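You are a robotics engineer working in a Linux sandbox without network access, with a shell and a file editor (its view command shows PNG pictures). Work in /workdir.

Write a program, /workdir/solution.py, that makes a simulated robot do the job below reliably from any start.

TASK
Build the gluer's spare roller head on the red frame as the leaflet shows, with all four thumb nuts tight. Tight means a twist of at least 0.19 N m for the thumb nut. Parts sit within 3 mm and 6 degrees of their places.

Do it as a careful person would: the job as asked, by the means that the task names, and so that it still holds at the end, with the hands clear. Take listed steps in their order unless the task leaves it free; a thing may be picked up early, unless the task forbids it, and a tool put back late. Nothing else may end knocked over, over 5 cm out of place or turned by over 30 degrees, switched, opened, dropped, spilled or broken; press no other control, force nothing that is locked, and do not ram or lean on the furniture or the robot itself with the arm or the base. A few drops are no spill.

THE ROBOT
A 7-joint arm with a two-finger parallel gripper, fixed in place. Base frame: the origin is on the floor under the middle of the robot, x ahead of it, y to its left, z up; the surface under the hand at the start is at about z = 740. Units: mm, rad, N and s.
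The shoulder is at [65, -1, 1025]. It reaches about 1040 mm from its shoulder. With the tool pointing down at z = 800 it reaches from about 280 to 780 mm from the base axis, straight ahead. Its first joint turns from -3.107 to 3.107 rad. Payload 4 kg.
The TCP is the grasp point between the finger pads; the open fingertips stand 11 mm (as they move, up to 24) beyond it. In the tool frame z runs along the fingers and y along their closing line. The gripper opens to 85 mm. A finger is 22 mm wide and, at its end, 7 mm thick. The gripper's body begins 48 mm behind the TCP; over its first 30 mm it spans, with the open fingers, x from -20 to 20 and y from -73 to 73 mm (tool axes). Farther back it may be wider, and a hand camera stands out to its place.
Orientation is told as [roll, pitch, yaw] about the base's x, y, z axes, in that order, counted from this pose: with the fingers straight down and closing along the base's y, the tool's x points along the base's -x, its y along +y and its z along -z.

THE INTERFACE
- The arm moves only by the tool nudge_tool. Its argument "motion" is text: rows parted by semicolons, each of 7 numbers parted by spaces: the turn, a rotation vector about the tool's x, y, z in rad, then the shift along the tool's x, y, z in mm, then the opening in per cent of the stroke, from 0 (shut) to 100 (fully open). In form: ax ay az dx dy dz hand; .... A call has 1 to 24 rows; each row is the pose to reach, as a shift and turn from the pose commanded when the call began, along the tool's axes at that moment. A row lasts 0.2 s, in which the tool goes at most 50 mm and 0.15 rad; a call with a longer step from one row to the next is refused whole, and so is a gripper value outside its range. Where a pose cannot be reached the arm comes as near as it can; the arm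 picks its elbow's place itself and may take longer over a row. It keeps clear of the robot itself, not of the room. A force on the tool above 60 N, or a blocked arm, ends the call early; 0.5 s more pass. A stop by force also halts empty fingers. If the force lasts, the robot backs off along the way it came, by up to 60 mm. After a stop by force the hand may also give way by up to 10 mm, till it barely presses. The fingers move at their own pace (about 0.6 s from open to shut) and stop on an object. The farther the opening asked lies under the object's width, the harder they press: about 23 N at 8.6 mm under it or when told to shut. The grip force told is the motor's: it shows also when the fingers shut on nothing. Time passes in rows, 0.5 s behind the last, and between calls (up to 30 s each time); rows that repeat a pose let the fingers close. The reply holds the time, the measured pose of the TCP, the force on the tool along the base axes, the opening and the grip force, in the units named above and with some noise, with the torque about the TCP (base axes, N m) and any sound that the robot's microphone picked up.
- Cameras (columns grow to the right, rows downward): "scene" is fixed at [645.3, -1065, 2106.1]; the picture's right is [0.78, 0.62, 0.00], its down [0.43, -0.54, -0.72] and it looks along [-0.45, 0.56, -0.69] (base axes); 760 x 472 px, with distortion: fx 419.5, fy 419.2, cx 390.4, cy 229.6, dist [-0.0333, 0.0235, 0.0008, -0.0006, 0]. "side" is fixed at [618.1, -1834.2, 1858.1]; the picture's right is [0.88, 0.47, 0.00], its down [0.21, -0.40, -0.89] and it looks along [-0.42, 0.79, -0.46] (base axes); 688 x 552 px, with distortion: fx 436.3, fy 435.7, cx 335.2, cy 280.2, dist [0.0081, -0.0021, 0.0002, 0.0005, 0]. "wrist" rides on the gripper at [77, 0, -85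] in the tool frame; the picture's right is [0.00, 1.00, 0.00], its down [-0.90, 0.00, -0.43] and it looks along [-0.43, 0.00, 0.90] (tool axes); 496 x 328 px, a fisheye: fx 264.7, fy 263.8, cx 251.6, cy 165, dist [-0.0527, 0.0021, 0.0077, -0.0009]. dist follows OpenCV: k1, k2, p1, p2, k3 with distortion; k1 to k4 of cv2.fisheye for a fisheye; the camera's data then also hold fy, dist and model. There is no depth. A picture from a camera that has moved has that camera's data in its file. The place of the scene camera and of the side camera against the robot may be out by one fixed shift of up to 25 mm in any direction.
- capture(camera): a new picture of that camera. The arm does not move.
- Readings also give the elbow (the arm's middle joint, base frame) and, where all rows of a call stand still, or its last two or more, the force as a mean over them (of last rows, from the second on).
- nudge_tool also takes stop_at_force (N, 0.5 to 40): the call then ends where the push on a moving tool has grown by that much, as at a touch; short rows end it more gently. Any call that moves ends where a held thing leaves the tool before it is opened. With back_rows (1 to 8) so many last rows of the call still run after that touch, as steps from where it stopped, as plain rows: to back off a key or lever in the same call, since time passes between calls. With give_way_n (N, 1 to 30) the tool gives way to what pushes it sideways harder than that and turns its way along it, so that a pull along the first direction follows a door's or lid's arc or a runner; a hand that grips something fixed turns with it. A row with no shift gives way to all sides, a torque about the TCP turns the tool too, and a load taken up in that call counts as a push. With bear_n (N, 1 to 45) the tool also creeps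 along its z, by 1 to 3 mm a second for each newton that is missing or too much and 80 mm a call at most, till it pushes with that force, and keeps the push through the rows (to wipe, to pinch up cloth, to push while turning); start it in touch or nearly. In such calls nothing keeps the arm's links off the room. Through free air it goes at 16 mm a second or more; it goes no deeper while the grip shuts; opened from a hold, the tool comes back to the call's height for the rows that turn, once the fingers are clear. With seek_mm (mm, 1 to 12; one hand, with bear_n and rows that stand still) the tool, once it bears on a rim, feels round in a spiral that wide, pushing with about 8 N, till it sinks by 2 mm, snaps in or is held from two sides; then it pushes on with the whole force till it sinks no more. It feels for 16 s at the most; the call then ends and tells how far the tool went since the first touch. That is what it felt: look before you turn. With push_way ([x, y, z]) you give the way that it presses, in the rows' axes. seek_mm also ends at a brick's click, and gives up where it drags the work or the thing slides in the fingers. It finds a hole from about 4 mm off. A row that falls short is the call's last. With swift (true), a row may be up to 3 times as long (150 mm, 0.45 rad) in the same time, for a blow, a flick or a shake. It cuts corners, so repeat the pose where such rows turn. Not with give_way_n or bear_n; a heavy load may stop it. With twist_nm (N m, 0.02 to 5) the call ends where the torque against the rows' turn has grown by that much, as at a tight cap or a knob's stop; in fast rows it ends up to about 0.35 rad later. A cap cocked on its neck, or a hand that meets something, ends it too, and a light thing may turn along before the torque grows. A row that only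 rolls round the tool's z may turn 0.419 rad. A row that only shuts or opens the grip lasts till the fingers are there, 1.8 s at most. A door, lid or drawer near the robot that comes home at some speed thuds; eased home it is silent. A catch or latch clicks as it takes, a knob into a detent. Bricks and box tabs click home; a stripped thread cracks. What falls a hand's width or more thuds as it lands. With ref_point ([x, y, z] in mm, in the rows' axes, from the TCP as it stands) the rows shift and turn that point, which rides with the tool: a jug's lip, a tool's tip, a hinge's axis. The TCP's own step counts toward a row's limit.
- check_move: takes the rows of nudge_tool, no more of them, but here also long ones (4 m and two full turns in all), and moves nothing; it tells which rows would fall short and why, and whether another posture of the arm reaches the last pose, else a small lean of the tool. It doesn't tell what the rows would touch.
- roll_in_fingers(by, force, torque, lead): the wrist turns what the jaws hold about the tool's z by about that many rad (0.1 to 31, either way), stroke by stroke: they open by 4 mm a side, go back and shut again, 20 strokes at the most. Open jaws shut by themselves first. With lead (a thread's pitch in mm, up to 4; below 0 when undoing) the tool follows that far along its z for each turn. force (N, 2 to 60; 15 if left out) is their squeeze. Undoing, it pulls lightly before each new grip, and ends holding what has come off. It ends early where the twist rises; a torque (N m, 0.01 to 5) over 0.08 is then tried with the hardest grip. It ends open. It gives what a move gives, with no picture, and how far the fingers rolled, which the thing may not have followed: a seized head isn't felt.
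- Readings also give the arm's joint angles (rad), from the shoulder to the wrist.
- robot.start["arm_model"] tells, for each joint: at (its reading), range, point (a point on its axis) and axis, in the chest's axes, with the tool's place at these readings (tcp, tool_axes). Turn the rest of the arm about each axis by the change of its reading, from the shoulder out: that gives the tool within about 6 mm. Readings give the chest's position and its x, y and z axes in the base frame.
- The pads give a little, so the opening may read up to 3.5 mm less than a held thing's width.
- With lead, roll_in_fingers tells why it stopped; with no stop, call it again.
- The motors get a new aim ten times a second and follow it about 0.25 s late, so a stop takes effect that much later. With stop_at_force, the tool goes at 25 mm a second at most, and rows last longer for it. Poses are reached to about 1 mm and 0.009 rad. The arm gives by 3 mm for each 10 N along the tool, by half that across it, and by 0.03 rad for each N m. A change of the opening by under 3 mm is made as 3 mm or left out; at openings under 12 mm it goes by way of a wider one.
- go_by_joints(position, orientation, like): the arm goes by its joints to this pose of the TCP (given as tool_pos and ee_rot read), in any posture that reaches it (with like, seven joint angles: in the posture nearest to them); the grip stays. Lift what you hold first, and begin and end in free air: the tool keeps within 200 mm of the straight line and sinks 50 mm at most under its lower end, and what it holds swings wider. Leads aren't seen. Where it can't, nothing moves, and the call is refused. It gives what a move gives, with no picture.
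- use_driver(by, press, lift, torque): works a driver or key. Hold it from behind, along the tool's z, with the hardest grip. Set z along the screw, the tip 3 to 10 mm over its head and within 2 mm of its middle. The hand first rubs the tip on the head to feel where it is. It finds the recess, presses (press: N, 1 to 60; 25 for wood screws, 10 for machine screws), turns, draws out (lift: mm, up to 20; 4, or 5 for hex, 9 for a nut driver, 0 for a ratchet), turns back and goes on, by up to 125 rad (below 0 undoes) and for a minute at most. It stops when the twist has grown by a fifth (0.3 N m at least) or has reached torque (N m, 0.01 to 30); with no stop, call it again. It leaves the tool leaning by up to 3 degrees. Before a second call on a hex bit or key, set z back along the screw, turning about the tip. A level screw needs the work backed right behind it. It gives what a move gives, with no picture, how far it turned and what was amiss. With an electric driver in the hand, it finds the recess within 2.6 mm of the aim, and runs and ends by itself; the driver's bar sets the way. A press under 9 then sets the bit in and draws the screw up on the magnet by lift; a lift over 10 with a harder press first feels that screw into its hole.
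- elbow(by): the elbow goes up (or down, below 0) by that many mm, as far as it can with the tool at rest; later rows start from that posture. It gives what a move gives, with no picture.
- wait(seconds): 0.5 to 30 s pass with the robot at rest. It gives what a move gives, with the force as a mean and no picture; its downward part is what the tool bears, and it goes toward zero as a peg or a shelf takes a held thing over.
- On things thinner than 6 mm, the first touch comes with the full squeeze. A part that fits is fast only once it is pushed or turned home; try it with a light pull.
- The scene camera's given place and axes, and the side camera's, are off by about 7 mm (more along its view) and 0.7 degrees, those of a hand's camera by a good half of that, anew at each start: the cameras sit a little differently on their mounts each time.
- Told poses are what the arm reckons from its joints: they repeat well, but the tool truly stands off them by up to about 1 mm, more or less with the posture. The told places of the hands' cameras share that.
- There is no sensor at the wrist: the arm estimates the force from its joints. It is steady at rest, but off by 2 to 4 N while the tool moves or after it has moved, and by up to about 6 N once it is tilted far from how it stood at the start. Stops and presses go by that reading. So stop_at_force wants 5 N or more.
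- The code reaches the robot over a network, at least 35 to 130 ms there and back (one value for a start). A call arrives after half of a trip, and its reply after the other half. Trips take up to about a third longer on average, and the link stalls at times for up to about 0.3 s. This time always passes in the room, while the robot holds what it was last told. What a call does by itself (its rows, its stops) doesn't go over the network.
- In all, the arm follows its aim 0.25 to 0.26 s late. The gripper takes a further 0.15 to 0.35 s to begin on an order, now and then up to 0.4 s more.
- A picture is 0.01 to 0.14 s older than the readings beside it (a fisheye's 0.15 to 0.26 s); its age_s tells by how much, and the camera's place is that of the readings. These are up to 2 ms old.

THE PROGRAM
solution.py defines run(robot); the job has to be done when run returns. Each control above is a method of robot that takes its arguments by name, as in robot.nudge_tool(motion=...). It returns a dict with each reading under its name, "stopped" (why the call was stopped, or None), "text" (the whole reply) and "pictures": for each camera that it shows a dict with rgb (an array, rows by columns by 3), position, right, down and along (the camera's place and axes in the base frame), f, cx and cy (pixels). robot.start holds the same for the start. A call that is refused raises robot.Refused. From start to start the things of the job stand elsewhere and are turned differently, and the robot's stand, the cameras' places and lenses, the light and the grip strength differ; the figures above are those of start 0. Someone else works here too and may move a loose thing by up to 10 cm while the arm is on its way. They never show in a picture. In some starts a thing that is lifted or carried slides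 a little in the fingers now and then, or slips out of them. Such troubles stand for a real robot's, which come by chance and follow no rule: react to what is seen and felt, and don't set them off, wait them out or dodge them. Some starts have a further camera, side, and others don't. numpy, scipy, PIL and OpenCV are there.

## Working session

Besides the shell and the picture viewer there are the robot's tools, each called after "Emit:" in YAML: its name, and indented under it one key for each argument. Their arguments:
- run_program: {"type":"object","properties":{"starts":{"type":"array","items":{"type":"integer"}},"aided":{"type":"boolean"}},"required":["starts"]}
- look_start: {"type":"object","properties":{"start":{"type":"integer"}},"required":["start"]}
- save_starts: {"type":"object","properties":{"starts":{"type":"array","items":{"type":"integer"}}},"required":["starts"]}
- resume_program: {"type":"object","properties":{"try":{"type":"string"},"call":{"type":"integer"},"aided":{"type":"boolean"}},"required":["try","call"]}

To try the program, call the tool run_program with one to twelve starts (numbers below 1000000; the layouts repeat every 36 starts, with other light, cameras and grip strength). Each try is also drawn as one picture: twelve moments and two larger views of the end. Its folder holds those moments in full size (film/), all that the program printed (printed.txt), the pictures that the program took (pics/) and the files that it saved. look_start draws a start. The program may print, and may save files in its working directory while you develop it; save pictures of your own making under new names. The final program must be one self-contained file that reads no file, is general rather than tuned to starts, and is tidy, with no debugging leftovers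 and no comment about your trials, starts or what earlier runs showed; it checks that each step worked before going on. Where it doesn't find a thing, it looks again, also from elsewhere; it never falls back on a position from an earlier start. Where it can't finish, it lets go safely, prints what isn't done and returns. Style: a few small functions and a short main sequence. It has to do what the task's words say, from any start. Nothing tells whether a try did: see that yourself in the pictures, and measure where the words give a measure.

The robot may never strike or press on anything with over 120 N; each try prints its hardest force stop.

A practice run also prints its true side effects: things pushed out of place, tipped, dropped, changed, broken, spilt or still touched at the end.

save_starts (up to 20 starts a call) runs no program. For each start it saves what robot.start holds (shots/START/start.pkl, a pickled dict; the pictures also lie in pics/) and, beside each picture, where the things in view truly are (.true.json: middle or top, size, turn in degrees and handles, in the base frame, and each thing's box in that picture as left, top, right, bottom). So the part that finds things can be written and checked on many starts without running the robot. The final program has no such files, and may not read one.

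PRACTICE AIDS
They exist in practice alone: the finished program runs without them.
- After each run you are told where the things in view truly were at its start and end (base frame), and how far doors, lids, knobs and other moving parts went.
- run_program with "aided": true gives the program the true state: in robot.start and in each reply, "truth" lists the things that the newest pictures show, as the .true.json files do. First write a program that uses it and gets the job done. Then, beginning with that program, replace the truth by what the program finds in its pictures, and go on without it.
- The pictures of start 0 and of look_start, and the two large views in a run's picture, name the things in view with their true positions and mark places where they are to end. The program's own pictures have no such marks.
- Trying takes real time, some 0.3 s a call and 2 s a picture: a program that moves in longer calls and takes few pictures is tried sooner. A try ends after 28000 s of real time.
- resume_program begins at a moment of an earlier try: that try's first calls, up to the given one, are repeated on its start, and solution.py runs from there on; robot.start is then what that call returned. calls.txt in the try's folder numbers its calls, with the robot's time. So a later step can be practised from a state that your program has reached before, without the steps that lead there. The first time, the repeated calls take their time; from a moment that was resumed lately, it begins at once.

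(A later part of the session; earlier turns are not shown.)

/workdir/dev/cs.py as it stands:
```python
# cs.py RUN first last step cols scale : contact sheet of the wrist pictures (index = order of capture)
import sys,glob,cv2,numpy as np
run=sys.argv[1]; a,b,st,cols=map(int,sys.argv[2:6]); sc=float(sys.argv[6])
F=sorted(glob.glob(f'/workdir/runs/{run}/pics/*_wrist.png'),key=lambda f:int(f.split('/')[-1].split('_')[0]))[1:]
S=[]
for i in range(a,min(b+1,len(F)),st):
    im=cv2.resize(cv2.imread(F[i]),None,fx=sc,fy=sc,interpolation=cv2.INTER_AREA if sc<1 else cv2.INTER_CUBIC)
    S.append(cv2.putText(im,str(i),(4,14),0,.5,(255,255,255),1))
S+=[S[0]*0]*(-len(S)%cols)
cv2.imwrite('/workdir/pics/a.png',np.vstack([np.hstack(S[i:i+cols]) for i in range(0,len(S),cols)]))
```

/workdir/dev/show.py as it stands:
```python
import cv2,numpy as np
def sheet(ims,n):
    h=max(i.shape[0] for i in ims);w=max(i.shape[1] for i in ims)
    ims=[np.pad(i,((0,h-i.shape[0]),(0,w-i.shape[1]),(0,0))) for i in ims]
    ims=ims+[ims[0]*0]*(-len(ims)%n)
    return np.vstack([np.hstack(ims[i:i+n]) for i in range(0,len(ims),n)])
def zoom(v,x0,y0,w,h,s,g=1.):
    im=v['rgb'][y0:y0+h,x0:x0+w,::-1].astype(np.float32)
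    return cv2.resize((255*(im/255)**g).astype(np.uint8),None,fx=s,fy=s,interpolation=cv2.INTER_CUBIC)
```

```bash
cd /workdir && python dev/cs.py 044_start368 16 27 1 3 0.85 && grep -n "def is_seated" -A70 solution.py | head -150; cat dev/replay.py
```

```text
1577:def is_seated(bench, part, seat):
1578-    shift, turn = seat_error(bench, part, seat)
1579-    return norm(shift[:2]) < 2.4 and -4 < shift[2] < 1.6 and turn < (0.04 if part.kind.large else 0.125)
1580-
1581-
1582-def find_at_seat(bench, part, seat, views):
1583-    """Finds the pose of a part that should be at a seat; tells whether the views show it."""
1584-    kind, others, T = part.kind, bench.things(part), bench.frame @ pose(seat)
1585-    raised = [T @ pose(Z * 4, tilt) for tilt in (0 * X, 0.1 * X, -0.1 * X, 0.05 * Y, -0.05 * Y)]
1586-    fits = [fit(kind.shape, guess, views, FREE, others, (6, 4, 3, 2, 1.5, 1.5)) for guess in (T, part.pose, *raised)]
1587-    best = level_if_likely(kind, best_of(kind, fits, views, others), views, others)
1588-    part.pose = best.pose
1589-    return best.edges > 0.3
1590-
1591-
1592-def is_near(bench, part, seat):
1593-    shift, turn = seat_error(bench, part, seat)
1594-    return norm(shift) < 20 and turn < 0.3
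1595-
1596-
1597-def ease_in(arm, bench, part, seat, excess):
1598-    """Slides the trough off the lugs it has caught on: toward its low side, where the other lugs stop it."""
1599-    home, grasp = bench.frame @ pose(seat), grasps(TROUGH)[0]
1600-    now = min((inv(home) @ part.pose @ alias for alias in aliases(TROUGH)), key=lambda T: norm(turn_of(T)))
1601-    walls, slope = apply(now, Z * 20) - Z * 19, now[:2, 2]
1602-    start = home @ pose(walls, Z * turn_of(now)[2])
1603-    goal = home @ pose((*(20 * slope + excess * (slope / (0.03, 0.07)).clip(-1, 1)), walls[2]))
1604-    tool = min((alias @ grasp.tool for alias in aliases(TROUGH)), key=lambda tool: strain(goal @ tool))
1605-    arm.travel(pose(Z * 45) @ start @ tool, Relief(bench, 25), 10)
1606-    if arm.feel(start @ tool, 5) < 3:
1607-        arm.grip(grasp.pinch.width + 6)
1608-        arm.glide(goal @ tool, 4)
1609-        arm.grip(10)
1610-    arm.feel(pose(Z * 45) @ arm.aim, 8, 15)
1611-
1612-
1613-def confirm(arm, bench, part, seat):
1614-    """Tells whether a part that was left at a seat sits in it, or could be eased into it."""
1615-    for excess in (1.8, 2.1, 2.4, 2.7, 3, 3, None):
1616-        views = look_at(arm, bench, apply(bench.frame, seat + part.kind.shape.middle), 200, 0.4, 2, part)
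1617-        if not (bench.follow_frame(views) and find_at_seat(bench, part, seat, views)):
1618-            return False
1619-        if is_seated(bench, part, seat):
1620-            return True
1621-        if part.kind is not TROUGH or not excess or not is_near(bench, part, seat):
1622-            return False
1623-        ease_in(arm, bench, part, seat, excess)
1624-
1625-
1626-def finish(arm, bench, part, seat):
1627-    """Tells whether a part is at its seat already, and could be brought home from there."""
1628-    if part.kind is not NUT:
1629-        return is_near(bench, part, seat) and confirm(arm, bench, part, seat)
1630-    shift, turn = seat_error(bench, part, seat)
1631-    if norm(shift[:2]) > 3 or shift[2] > THREAD + 2 or turn > 0.15:
1632-        return False
1633-    tool = min((on_nut(bench, seat, max(shift[2], 1), yaw) for yaw in around(12)), key=strain)
1634-    arm.travel(pose(Z * 45) @ tool, Relief(bench, 25), AROUND_NUT)
1635-    tight = arm.feel(tool, 3) < 4 and tighten(arm, bench, seat, max(shift[2], 1))
1636-    arm.feel(pose(Z * 45) @ arm.aim, 8, 15)
1637-    return tight
1638-
1639-
1640-def inspect(arm, bench, part):
1641-    """Finds a loose part's pose from close by."""
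1642-    views, before = [], Part(part.kind, part.pose)
1643-    for least in (0.5, 0.38):
1644-        views += look_at(arm, bench, part.middle, 230 if part.kind.large else 175, 0.5, 3, part, views)
1645-        merit = bench.pinpoint(part, views) if views else 0
1646-        if merit > least:
1647-            return
from lib import *
import json
np.set_printoptions(suppress=True, linewidth=200, precision=2)
class Tape(Arm):
    def __init__(s,run):
        s.F=sorted(glob.glob(f'/workdir/runs/{run}/pics/*_wrist.png'),key=lambda f:int(f.split('/')[-1].split('_')[0]))
        s.i=0; s.width=85; s.opening=85; s.mount=np.eye(4); s.gains=None
        s.tool=s.aim=View(s.pic(-1),85,np.ones(3),s.mount).tool
    def pic(s,i):
        p=json.load(open(s.F[i+1][:-3]+'json')); p['rgb']=cv2.imread(s.F[i+1])[:,:,::-1].copy(); return p
    def view(s,i,w=85):
        v=View(s.pic(i),w,s.gains,s.mount); v.index=i; return v
    def travel(s,*a,**k): pass
    def unwind(s,*a,**k): pass
    def photograph(s):
        if s.gains is None: s.gains=white_balance(s.pic(s.i))
        v=s.view(s.i,s.width); s.i+=1; s.tool=s.aim=v.tool; return v
def surveyed(run):
    f=f'/tmp/{run}.pkl'; A=Tape(run)
    if not os.path.exists(f):
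        B=survey(A); pickle.dump((A.mount,A.gains,A.i,{k:v for k,v in vars(B).items() if k!='parts'},[(p.kind.name,p.pose) for p in B.parts]),open(f,'wb'))
    A.mount,A.gains,A.i,d,P=pickle.load(open(f,'rb')); B=Bench(np.zeros(3)); vars(B).update(d); B.parts=[Part(KINDS[n],T) for n,T in P]
    return A,B
def build_upto(B,kind,first=False):
    for k in LEAFLET:
        for seat in k.seats[:(int(first) if k is kind else 9)]:
            ours=sorted([p for p in B.parts if p.kind is k and p.seat is None],key=lambda one: norm(one.middle-apply(B.frame,seat)))
            p=ours[0] if ours else Part(k,None)
            if not ours: B.parts.append(p)
            p.pose,p.seat=B.frame@pose(seat),seat
        if k is kind: return
def desc(h): return f"w{h.grasp.pinch.width:.0f} o{h.opening:.0f} lean{np.degrees(angle(h.tool[:3,2],-Z)):.0f} c{h.cost:.2f} at {h.pose[:3,3].round()} posture {np.array(posture(h.tool))}"
if __name__=='__main__':
    A,B=surveyed(sys.argv[1]); print(sys.argv[1],A.i,[k.name for k in LEAFLET if B.missing(k)])
    for p in B.parts: print('  ',p.kind.name,p.middle.round(),round(np.degrees(angle(p.pose[:3,2],Z))))
```

View /workdir/pics/a.png

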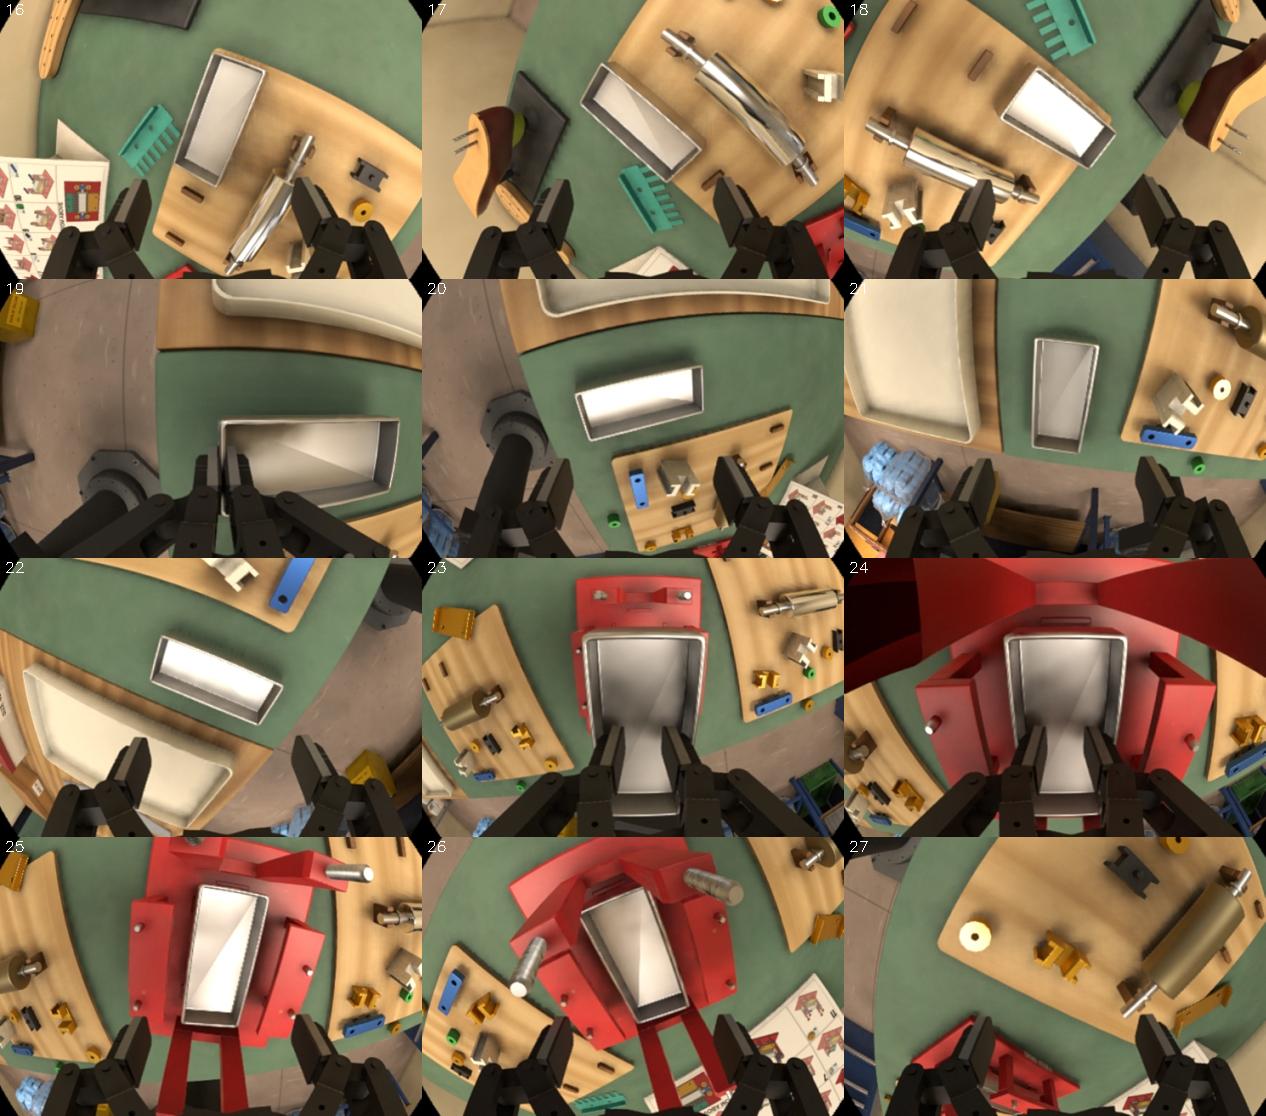

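```bash
cd /workdir && cat src/7_work.py
```

```text
# ---------------------------------------------------------------- handling the parts

STEADY = np.array([2, 0.8, 0.02, 1e-4, 1e-4, 1e-4])  # how sure a held part's pose is, in the tool's axes
SLID = np.array([5, 0.8, 5, 0.01, 0.3, 0.003])
PROBES = ((1, 0), (-1, 0), (0, 1), (0, -1), (2, 0), (-2, 0), (1, 1), (-1, 1), (-1, -1), (1, -1),
          (0, 2), (0, -2), (3, 0), (-3, 0))
TWIST = 0.3      # N m, with a margin over the 0.19 that counts as tight
AROUND_NUT = 34  # the opening that leaves a nut free


class Grip:
    """A part in the fingers, from taking it to letting it go."""

    def __init__(self, arm, bench, part, hold):
        self.arm, self.bench, self.part, self.pinch = arm, bench, part, hold.grasp.pinch
        self.name, self.held = part.kind.name, inv(hold.grasp.tool)  # the part's pose in the tool's axes
        self.taken, self.in_sight = self.held, True

    def holds(self):
        width = self.pinch.width
        if self.pinch.sense < 0:  # spread fingers bend, so their opening tells nothing
            return self.arm.opening > width and self.in_sight
        return self.arm.opening == 0 and width - min(4, width / 2) < self.arm.width < width + 3.5

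    def check(self):
        if not self.holds():
            self.bench.parts.remove(self.part)
            raise Trouble(f'the {self.name} is not in the fingers')

    def take(self, hold):
        arm = self.arm
        arm.travel(hold.tool @ pose(-Z * APPROACH), Relief(self.bench, 25), hold.opening)
        short = arm.feel(hold.tool, 3)
        if short < 4:
            arm.glide(hold.tool @ pose(-Z * (short + 0.5) * (short > 1.5)))
            miss = inv(arm.tool) @ hold.tool
            self.taken = self.held = pose(miss[:3, 3] * (1, 0, 1), turn_of(miss) * Y) @ self.held
            arm.grip(0 if self.pinch.sense > 0 else self.pinch.width + 6)
        if DEBUG: DEBUG('grip', short, arm.width, arm.reply['gripper_force'])
        if not self.holds():
            self.let_go(hold)
            raise Trouble(f'the fingers got no grip on the {self.name}')
        stuck = arm.feel(pose(Z * 30) @ arm.aim, 6, 18) > 15
        self.check()
        if stuck:
            self.let_go(hold)
            raise Trouble(f'the {self.name} is stuck')

    def draw_in(self):
        """Takes the part away from the bench's edge before it is lifted high."""
        self.part.pose = self.arm.tool @ self.held
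        safer = inland(self.bench, self.part, self.arm.aim, self.arm.width)
        if DEBUG: DEBUG('inland', (safer - self.arm.aim)[:3, 3]) if safer is not None else None
        if safer is not None:
            self.carry(safer)

    def let_go(self, hold):
        self.part.pose = self.arm.tool @ self.held if self.holds() else self.part.pose
        self.arm.grip(hold.opening)
        self.arm.feel(self.arm.aim @ pose(-Z * APPROACH), 8, 15)

    def carry(self, tool):
        try:
            self.arm.travel(tool, Relief(self.bench, 25, self.part), load=apply(self.held, self.part.kind.shape.edges))
        finally:
            self.part.pose = self.arm.tool @ self.held
            self.check()

    def look(self):
        """Takes a picture and finds in it how the part sits in the fingers."""
        view, kind = self.arm.photograph(), self.part.kind
        pads = view.tool @ pose(Z * (fingertip(self.pinch.width) - 5))
        poses = [pads @ pose(turn=Y * swing) @ inv(pads) @ view.tool @ self.held for swing in np.arange(-8, 9) * 0.08]
        shifts = lattice(np.arange(-14, 15), (0,), np.arange(-3, 13)) * 1.5 @ view.tool[:3, :3].T
        steady = best_of(kind, [fit(kind.shape, view.tool @ held, [view], STEADY, axes=view.tool)
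                                for held in (self.held, self.taken)], [view])
        slid = best_of(kind, [fit(kind.shape, T, [view], SLID, axes=view.tool)
                              for T in [steady.pose, *search(kind, [view], poses, shifts)]], [view])
        apart = norm(apply(slid.pose, kind.shape.edges) - apply(steady.pose, kind.shape.edges), axis=1).max()
        margin = min(0.06 + 0.4 * norm(turn_of(inv(steady.pose) @ slid.pose)), 0.2) if apart > 3 else 0.15
        best = slid if slid.worth > steady.worth + margin * steady.length else steady
        self.part.pose, self.in_sight = best.pose, min(best.edges, best.fill) > 0.25
        if DEBUG: DEBUG('hand', self.part, view, self.held, steady, slid)
        self.check()
        self.held = inv(view.tool) @ self.part.pose
        return view

    def headroom(self, T):
        """How far above a pose the part has to stay, for the gripper to clear the things around it."""
        tool = T @ inv(self.held)
        rise = -Relief(self.bench, -1, self.part).gap(apply(tool, sweep(self.pinch.width, self.pinch.width)))
        if DEBUG: DEBUG('headroom', rise) if rise > 0 else None
        return max(rise, 0) if strain(tool, reserve=0) < np.inf else np.inf

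    def put_down(self, hold):
        """Sets the part down true if the gripper has room for that, and else as it hangs."""
        self.carry(pose(Z * 25) @ hold.tool)
        self.look()
        rise = self.headroom(hold.pose)
        self.arm.feel(pose(Z * rise) @ hold.pose @ inv(self.held) if rise < 3 else hold.tool, 2, 6)
        self.let_go(hold)

    def put_back(self, hold):
        """Sets the part down where it was taken or, failing that, where it is."""
        try:
            self.carry(pose(Z * 40) @ hold.tool)
        finally:
            if self.holds():
                self.arm.feel(pose(Z * (hold.tool - self.arm.aim)[2, 3]) @ self.arm.aim, 2, 6)
                self.let_go(hold)

    def above(self, place, height):
        """The tool pose that has the part so high above a place in the frame."""
        return self.bench.frame @ pose(Z * height) @ place @ inv(self.held)

    def line_up(self, place, height, leeway, looks):
        """Aims the part at a place by sight, from so high above; tells the headroom that the gripper needs there."""
        for _ in range(looks):
            self.arm.feel(self.above(place, height), 10, 10)
            if not self.bench.follow_frame([self.look()]):
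                raise Trouble('the frame is not where it was')
            headroom = self.headroom(self.bench.frame @ place)
            if headroom > leeway:
                raise Trouble(f'the {self.name} has shifted too far in the fingers')
            if norm((self.arm.tool - self.above(place, height))[:3, 3]) < 2:
                break
        self.arm.glide(self.above(place, height))
        return headroom

    def insert(self, hold, seat):
        """Brings the part over its guides, lines it up and lowers it."""
        arm, kind, place = self.arm, self.part.kind, inv(self.bench.frame) @ hold.pose
        rise = apply(place, kind.shape.middle)[2] - kind.shape.middle[2] - seat[2]
        high, low = STUD_TOP + 6 - kind.shape.bottom(place), max(kind.entry + 4 - seat[2] - rise, 3)
        leeway = max(kind.slide - rise, 2)
        self.carry(self.above(place, high))
        try:
            self.line_up(place, high, leeway, 1)
            for _ in range(2):
                headroom = self.line_up(place, low, leeway, 3)
                arm.settle(self.above(place, low))
                if self.lower(self.above(place, headroom)):
                    return
            raise Trouble(f'the {self.name} does not go into its place')
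        except Trouble:
            if self.holds() and arm.feel(pose(Z * (self.above(place, high) - arm.aim)[2, 3]) @ arm.aim, 5, 15) > 8:
                self.let_go(hold)
            raise

    def lower(self, goal):
        """Lowers the part, slowly where its guides take it and at the end, and feels for the way where it catches."""
        arm = self.arm
        for _ in range(3):
            inside = (arm.tool - goal)[2, 3] - 10
            for level, speed in [(inside, 1), (4, 4)] * int(inside > 6) + [(0, 1)]:
                if arm.feel(pose(Z * level) @ goal, speed, 6) > 2:
                    break
            if DEBUG: DEBUG('lowered', (arm.tool - goal)[2, 3], self.part.pose[2, 3] - (goal @ self.held)[2, 3])
            self.check()
            if (arm.tool - goal)[2, 3] < (9 if self.part.kind is TROUGH else 3):  # the trough is eased in afterwards
                return True
            aim = self.way_in(goal)
            if aim is None:
                arm.glide(pose(Z * (arm.tool - goal)[2, 3]) @ goal)
                return (arm.tool - goal)[2, 3] < 5
            goal = aim
        return False

    def way_in(self, goal):
        """Tries a little to each side of where the part has caught: the goal shifted to where it sinks, or None."""
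        arm, across, first = self.arm, goal[:3, 1] * (1, 1, 0), self.arm.tool[2, 3]
        for sideways, inward in PROBES:
            aim, caught = pose(sideways * np.cross(across, Z) + inward * across) @ goal, (arm.tool - goal)[2, 3]
            arm.follow([pose(Z * 3.5) @ arm.aim, pose(Z * (caught + 3.5)) @ aim, pose(Z * (caught + 1.5)) @ aim])
            arm.feel(pose(Z * (caught - 4.5)) @ aim, 0.7, 9)
            if DEBUG: DEBUG('probe', sideways, inward, caught, (arm.tool - goal)[2, 3], arm.reply['wrist_force'])
            self.check()
            if arm.tool[2, 3] < first - 2.8:
                return aim
        return None


def on_nut(bench, seat, height, yaw):
    """The tool pose for turning a nut that stands so high above its seat."""
    return pose(apply(bench.frame, seat + Z * (height + 6 + fingertip(NUT.pinches[0].width))), Z * yaw) @ DOWN


def roll(arm, bench, seat, height, by, **options):
    """Rolls a nut in the fingers until something ends that; tells how far, and what ended it."""
    turned = 0
    while turned < abs(by):
        yaw = np.arctan2(arm.tool[1, 1], arm.tool[0, 1]) - np.pi / 2
        arm.glide(on_nut(bench, seat, 1 if turned else height, yaw))  # the tool creeps as it rolls
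        reply = arm.call('roll_in_fingers', by=31 * np.sign(by), lead=np.sign(by), force=15, **options)
        turned += max(abs(reply.get('fingers rolled', 0)), 5)
        if DEBUG: DEBUG('roll', reply['text'].split('fingers rolled')[-1], arm.tool[2, 3], reply['joint angles'][6])
        if reply['stopped']:
            break
    return turned, reply['stopped'] or ''


def tighten(arm, bench, seat, height=THREAD):
    """Screws down the nut that sits on a stud between the fingers; one that binds early or never is undone again."""
    arm.grip(AROUND_NUT)
    turned, end = roll(arm, bench, seat, height, 70, torque=TWIST)
    if 'torque asked for' in end and turned > 2 * np.pi * (height - 2):
        return True
    if 'torque asked for' in end or not end:
        roll(arm, bench, seat, 1, -55)
    return False


def seat_error(bench, part, seat):
    """How far a part stands from a seat and how far it is turned from it."""
    kind, T = part.kind, bench.frame @ pose(seat)
    turns = (turn_of(inv(T @ alias) @ part.pose) * (np.arange(3) != kind.round_about) for alias in aliases(kind))
    return part.middle - apply(T, kind.shape.middle), min(map(norm, turns))


def is_seated(bench, part, seat):
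    shift, turn = seat_error(bench, part, seat)
    if DEBUG: DEBUG('check', bench, part, shift, turn)
    return norm(shift[:2]) < 2.4 and -4 < shift[2] < 1.6 and turn < (0.04 if part.kind.large else 0.125)


def find_at_seat(bench, part, seat, views):
    """Finds the pose of a part that should be at a seat; tells whether the views show it."""
    kind, others, T = part.kind, bench.things(part), bench.frame @ pose(seat)
    raised = [T @ pose(Z * 4, tilt) for tilt in (0 * X, 0.1 * X, -0.1 * X, 0.05 * Y, -0.05 * Y)]
    fits = [fit(kind.shape, guess, views, FREE, others, (6, 4, 3, 2, 1.5, 1.5)) for guess in (T, part.pose, *raised)]
    best = level_if_likely(kind, best_of(kind, fits, views, others), views, others)
    part.pose = best.pose
    if DEBUG: DEBUG('found', part, best, views)
    return best.edges > 0.3


def is_near(bench, part, seat):
    shift, turn = seat_error(bench, part, seat)
    return norm(shift) < 20 and turn < 0.3


def ease_in(arm, bench, part, seat, excess):
    """Slides the trough off the lugs it has caught on: toward its low side, where the other lugs stop it."""
    home, grasp = bench.frame @ pose(seat), grasps(TROUGH)[0]
    now = min((inv(home) @ part.pose @ alias for alias in aliases(TROUGH)), key=lambda T: norm(turn_of(T)))
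    walls, slope = apply(now, Z * 20) - Z * 19, now[:2, 2]
    start = home @ pose(walls, Z * turn_of(now)[2])
    goal = home @ pose((*(20 * slope + excess * (slope / (0.03, 0.07)).clip(-1, 1)), walls[2]))
    tool = min((alias @ grasp.tool for alias in aliases(TROUGH)), key=lambda tool: strain(goal @ tool))
    if DEBUG: DEBUG('ease', walls, slope * 100, np.degrees(turn_of(now)[2]), (inv(home) @ goal)[:3, 3])
    arm.travel(pose(Z * 45) @ start @ tool, Relief(bench, 25), 10)
    if arm.feel(start @ tool, 5) < 3:
        arm.grip(grasp.pinch.width + 6)
        arm.glide(goal @ tool, 4)
        if DEBUG: DEBUG('eased', (inv(goal) @ arm.tool @ inv(tool))[:3, 3], arm.reply['wrist_force'], arm.width)
        arm.grip(10)
    arm.feel(pose(Z * 45) @ arm.aim, 8, 15)


def confirm(arm, bench, part, seat):
    """Tells whether a part that was left at a seat sits in it, or could be eased into it."""
    for excess in (1.8, 2.1, 2.4, 2.7, 3, 3, None):
        views = look_at(arm, bench, apply(bench.frame, seat + part.kind.shape.middle), 200, 0.4, 2, part)
        if not (bench.follow_frame(views) and find_at_seat(bench, part, seat, views)):
            return False
        if is_seated(bench, part, seat):
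            return True
        if part.kind is not TROUGH or not excess or not is_near(bench, part, seat):
            return False
        ease_in(arm, bench, part, seat, excess)


def finish(arm, bench, part, seat):
    """Tells whether a part is at its seat already, and could be brought home from there."""
    if part.kind is not NUT:
        return is_near(bench, part, seat) and confirm(arm, bench, part, seat)
    shift, turn = seat_error(bench, part, seat)
    if norm(shift[:2]) > 3 or shift[2] > THREAD + 2 or turn > 0.15:
        return False
    tool = min((on_nut(bench, seat, max(shift[2], 1), yaw) for yaw in around(12)), key=strain)
    arm.travel(pose(Z * 45) @ tool, Relief(bench, 25), AROUND_NUT)
    tight = arm.feel(tool, 3) < 4 and tighten(arm, bench, seat, max(shift[2], 1))
    arm.feel(pose(Z * 45) @ arm.aim, 8, 15)
    return tight


def inspect(arm, bench, part):
    """Finds a loose part's pose from close by."""
    views, before = [], Part(part.kind, part.pose)
    for least in (0.5, 0.38):
        views += look_at(arm, bench, part.middle, 230 if part.kind.large else 175, 0.5, 3, part, views)
        merit = bench.pinpoint(part, views) if views else 0
        if DEBUG: DEBUG('inspect', part, merit, views)
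        if merit > least:
            return
        if merit < 0.2:
            break
    bench.parts.remove(part)
    bench.mistaken.append(before)
    part.pose = before.pose
    raise Trouble(f'the {part.kind.name} is not where it was')


def square_up(bench, part, seat):
    """A part that has caught in its guides is taken as it went in: square to the frame."""
    shift, turn = seat_error(bench, part, seat)
    if norm(shift[:2]) < 4 and turn < 0.15:
        part.pose = bench.frame @ pose(seat + Z * shift[2])


def deliver(arm, bench, part, start, end, seat):
    """Carries a part to a seat or, without one, to another place on the bench; tells whether it is seated."""
    grip = Grip(arm, bench, part, start)
    try:
        grip.take(start)
        grip.draw_in()
        if not seat:
            return grip.put_down(end)
        grip.insert(end, seat)
    except Trouble:
        bench.failed.append(start.tool)
        if grip.holds():
            grip.put_back(start)
        elif seat and part not in bench.parts and norm(seat_error(bench, part, seat)[0][:2]) < 15:
            bench.parts.append(part)  # it slipped right over its seat, and may well have dropped into it
            part.pose = bench.frame @ pose(seat)
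            return part.kind is not NUT and confirm(arm, bench, part, seat)
        raise
    if part.kind is NUT:
        part.pose = arm.tool @ grip.held
        tight, end.opening = tighten(arm, bench, seat), AROUND_NUT
        grip.let_go(end)
        return tight
    grip.let_go(end)
    return confirm(arm, bench, part, seat)


def move(arm, bench, part, seat=None):
    """One go at a loose part: builds it in, or puts it down where it is easier to take or out of the way."""
    inspect(arm, bench, part)
    if not (seat and finish(arm, bench, part, seat)):
        if seat:
            square_up(bench, part, seat)
        way = plan(bench, part, seat)
        if not way:
            return False
        start, end, final = way
        if DEBUG: DEBUG('plan', part, start, end, final)
        if not deliver(arm, bench, part, start, end, final and seat):
            return True
    part.pose, part.seat = bench.frame @ pose(seat), seat
    if DEBUG: DEBUG('built', bench)
    return True


def gap_between(one, other):
    a, b = (apply(part.pose, part.kind.shape.edges[::5]) for part in (one, other))
    return norm(a[:, None] - b, axis=2).min()


def make_room(arm, bench, part):
    """Moves one of a part's neighbours out of the way; tells whether it could."""
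    gaps = {other: gap_between(part, other) for other in bench.parts if other.seat is None and other is not part}
    return any(move(arm, bench, other) for other in sorted(gaps, key=gaps.get) if gaps[other] < 45)


def build_in(arm, bench, kind, seat):
    """Keeps at one seat until a part sits in it."""
    part, trouble, setbacks, unsure = Part(FRAME, bench.frame), f'no {kind.name} is to be seen', 0, False
    for _ in range(20):
        ours = [one for one in bench.parts if one.kind is kind and one.seat is None]
        ours.sort(key=lambda one: norm(one.middle - apply(bench.frame, seat)))
        try:
            if unsure or not ours:
                setbacks, unsure = setbacks + (not unsure), False
                look_again(arm, bench, kind, part.middle)
            elif not any(move(arm, bench, part := one, seat) for one in ours):
                trouble = f'there is no way to take hold of the {kind.name}'
                setbacks += not make_room(arm, bench, ours[0])
        except Trouble as error:
            if DEBUG: DEBUG('TROUBLE', str(error))
            print(f'Looking again: {error}.')
            trouble, unsure = error, True
        if part.seat == seat:
            return
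        if setbacks > 2:
            break
    raise Trouble(trouble)


# ---------------------------------------------------------------- the frame

REACH = 688                            # from the shoulder, for a tool that points straight down
OUTERMOST = (*NUT.seats, (0, 74, 71))  # where it has to, in the frame's axes: at the nuts and the comb's flange


def farthest(frame, seats):
    return norm((apply(frame, seats) - SHOULDER)[:, :2], axis=1).max()


def slide_frame(arm, bench, goal, height, yaw, width):
    """Pinches one of the frame's towers at this height, slides the frame to a pose and finds it anew."""
    grips = [pose(place, Z * (yaw + half)) @ DOWN for place in towers(height + fingertip(width)) for half in (0, np.pi)]
    grip = min(grips, key=lambda grip: strain(pose(Z * 45) @ bench.frame @ grip) + strain(goal @ grip))
    arm.travel(pose(Z * 45) @ bench.frame @ grip, Relief(bench, 25), width + 12)
    if arm.feel(bench.frame @ grip, 4) < 3:
        arm.grip(0)
        if abs(arm.width - width) < 3:
            arm.glide(goal @ grip, 4, stop_at_force=40)
            if DEBUG: DEBUG('slid', arm.reply['wrist_force'], arm.reply['stopped'], arm.width)
            bench.shift_frame(standing(arm.tool @ inv(grip)))
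        arm.grip(width + 12)
    arm.feel(pose(Z * 45) @ arm.tool, 8, 15)
    if not bench.follow_frame(look_at_frame(arm, bench)):
        raise Trouble('the frame is not where it should be')
    if DEBUG: DEBUG('frame now', (bench.frame - goal)[:3, 3], np.degrees(turn_of(inv(goal) @ bench.frame)[2]), farthest(bench.frame, OUTERMOST))


def nearer(bench, seats):
    """A pose for the frame that has the seats within reach, and free mat on the way there."""
    taken = (bench.ground > TABLE) + 3.0 * bench.footprint(bench.loose(), 6) + 0.3 * (bench.area == 0)

    def effort(goal):
        corners = np.vstack([apply(T, lattice((-117, 117), (-82, 82), (0,))) for T in (bench.frame, goal)])
        swept = filled(taken, [hull((corners[:, :2] - bench.corner) / CELL - 0.5)])
        return norm((goal - bench.frame)[:3, 3]) + (swept * taken).sum()
    goals = [pose(shift) @ bench.frame for shift in lattice(*[np.arange(-150, 151, 6)] * 2, (0,))]
    return min((goal for goal in goals if 10 < REACH - farthest(goal, seats) < 22), key=effort)


def bring_within_reach(arm, bench, seats):
    """Slides the frame nearer if the seats are too far off."""
    for _ in range(3):
        if farthest(bench.frame, seats) < REACH:
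            return
        bench.home = bench.frame if bench.home is None else bench.home
        bench.bare |= bench.footprint(bench.things()[:1], 6) > 0
        slide_frame(arm, bench, nearer(bench, seats), 122, 0, 70)


def put_frame_back(arm, bench):
    for _ in range(4):
        away = np.eye(4) if bench.home is None else inv(bench.home) @ bench.frame
        if norm(away[:3, 3]) < 30 and norm(turn_of(away)) < 0.3:
            return
        slide_frame(arm, bench, bench.home, 144.5, np.pi / 2, 18)
    raise Trouble('the frame is not back in its place')


def look_over(arm, bench):
    """A last look at the parts that are still in plain sight."""
    views = look_at_frame(arm, bench)
    bench.follow_frame(views)
    for part in [part for part in bench.parts if part.kind in (COMB, PLATE, BAR, NUT)]:
        others = bench.things(part)
        seen = judge(part.kind, fit(part.kind.shape, part.pose, views, FIXED, others), views, others)
        if DEBUG: DEBUG('last', part.kind.name, seen.edges, seen.length, (seen.pose - part.pose)[:3, 3])
        if seen.length > 200 and seen.edges < 0.2:
            raise Trouble(f'the {part.kind.name} is no longer in its place')


# ---------------------------------------------------------------- the job

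def run(robot):
    arm, steps = Arm(robot), [(kind, seat) for kind in LEAFLET for seat in kind.seats]
    try:
        bench = survey(arm)
        if DEBUG: DEBUG('state', bench)
        while steps:
            kind, seat = steps[0]
            if kind in (TROUGH, SHORT):
                bring_within_reach(arm, bench, kind.seats if kind is TROUGH else OUTERMOST)
            build_in(arm, bench, kind, seat)
            del steps[0]
        put_frame_back(arm, bench)
        look_over(arm, bench)
        print('The roller head is built and its four nuts are tight.')
    except Trouble as trouble:
        print(f'Stopped: {trouble}. Not built in:', ', '.join(kind.name for kind, _ in steps) or 'nothing')
```

```bash
cd /workdir && ls src && cat dev/lib.py && cat dev/t55.py | head -60; python dev/cs.py 044_start368 28 51 1 4 0.62
```

```text
1_model.py
2_vision.py
3_bench.py
4_arm.py
5_look.py
6_plan.py
7_work.py
import os
os.environ['OMP_NUM_THREADS']=os.environ['OPENBLAS_NUM_THREADS']='1'
import glob,pickle,time,os,sys
sys.path.insert(0,'/workdir/dev')
for f in sorted(glob.glob('/workdir/src/[1-9]*.py')): exec(compile(open(f).read(),f,'exec'))
from show import sheet
def draw(v,things,sc=1.,box=None,others=()):
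    im=np.ascontiguousarray(v.lens['rgb'][:,:,::-1]); x0=y0=0
    U=[v.visible(s,T,others)[1] for s,T in things]
    if box:
        c=v.project(apply(things[0][1],things[0][0].middle)); x0,y0=np.clip(c-box,0,[496-2*box,328-2*box]).astype(int); im=im[y0:y0+2*box,x0:x0+2*box]
    im=cv2.resize(im,None,fx=sc,fy=sc,interpolation=cv2.INTER_CUBIC)
    for uv in U:
        for q in ((uv-[x0,y0]+.5)*sc-.5): cv2.circle(im,tuple(int(x) for x in q*8),5 if sc<2 else 7,(255,255,0),-1,cv2.LINE_AA,3)
    return im
def survey_views(s,mount=np.eye(4)):
    A=pickle.load(open(f'/workdir/runs/007_start{s}/views.pkl','rb')); g=white_balance(A[0])
    return A,[View(p,p['width'],g,mount) for p in A[:13]]
STARTS=(0,1,3,4,5,11,12,14,15,16,17,19)
KINDS={k.name:k for k in LEAFLET}
class Log:
    def __init__(s,run):
        s.d=pickle.load(open(glob.glob(f'/workdir/runs/{run}/log.pkl')[0],'rb')); s.notes=s.d['notes']; s.c={}
    def view(s,i):
        if i not in s.c:
            p=dict(s.d['pics'][i]); p['rgb']=cv2.imdecode(p['png'],1); s.c[i]=View(p,p['width'],s.d['gains'],s.d['mount']); s.c[i].index=i
        return s.c[i]
    def bench(s,st):
        B=Bench(st[0][:3,3]); B.frame=st[0]; B.parts=[Part(KINDS[n],T,seat) for n,T,seat in st[1]]; return B
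from replay import *
ims=[]
for run in sys.argv[1:]:
    L=Log(run); st=[n for n in L.notes if n[1]=='state'][0]; m=[n for n in L.notes if n[1]=='maps'][0]
    B=Bench(m[2]+EXTENT//2); B.frame=st[2][0]; B.parts=[Part(KINDS[n],T,s) for n,T,s in st[2][1]]; B.ground,B.bare,B.area,B.boards=m[3]+740.,m[4],m[5],m[6]
    im=np.dstack([B.area*60+np.uint8((B.ground>741)*50)+B.footprint(B.things(),0)*90]*3).astype(np.uint8); im=cv2.resize(im,None,fx=2,fy=2)
    for k in LEAFLET:
        for seat in k.seats:
            ours=sorted([p for p in B.parts if p.kind is k and p.seat is None],key=lambda one: norm(one.middle-apply(B.frame,seat)))
            if not ours: continue
            p=ours[0]; w=plan(B,p,seat)
            if w:
                tool=pose(Z*30)@w[0].tool; p.pose=pose(Z*30)@p.pose; t=time.time(); T=inland(B,p,tool,w[0].grasp.pinch.width)
                a=(p.middle[:2]-B.corner)/CELL*2
                if T is not None:
                    s=(T-tool)[:3,3]; b=a+s[:2]/CELL*2; print(run,k.name,s,'%.2f'%(time.time()-t)); cv2.arrowedLine(im,tuple(a.astype(int)),tuple(b.astype(int)),(0,0,255) if s[2]>30 else (0,255,0),1,cv2.LINE_AA,tipLength=.15)
                else: cv2.circle(im,tuple(a.astype(int)),3,(255,100,0),-1)
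            p.pose,p.seat=B.frame@pose(seat),seat
    ims.append(im[130:830,130:830])
cv2.imwrite('../pics/a.png',np.hstack(ims))
```

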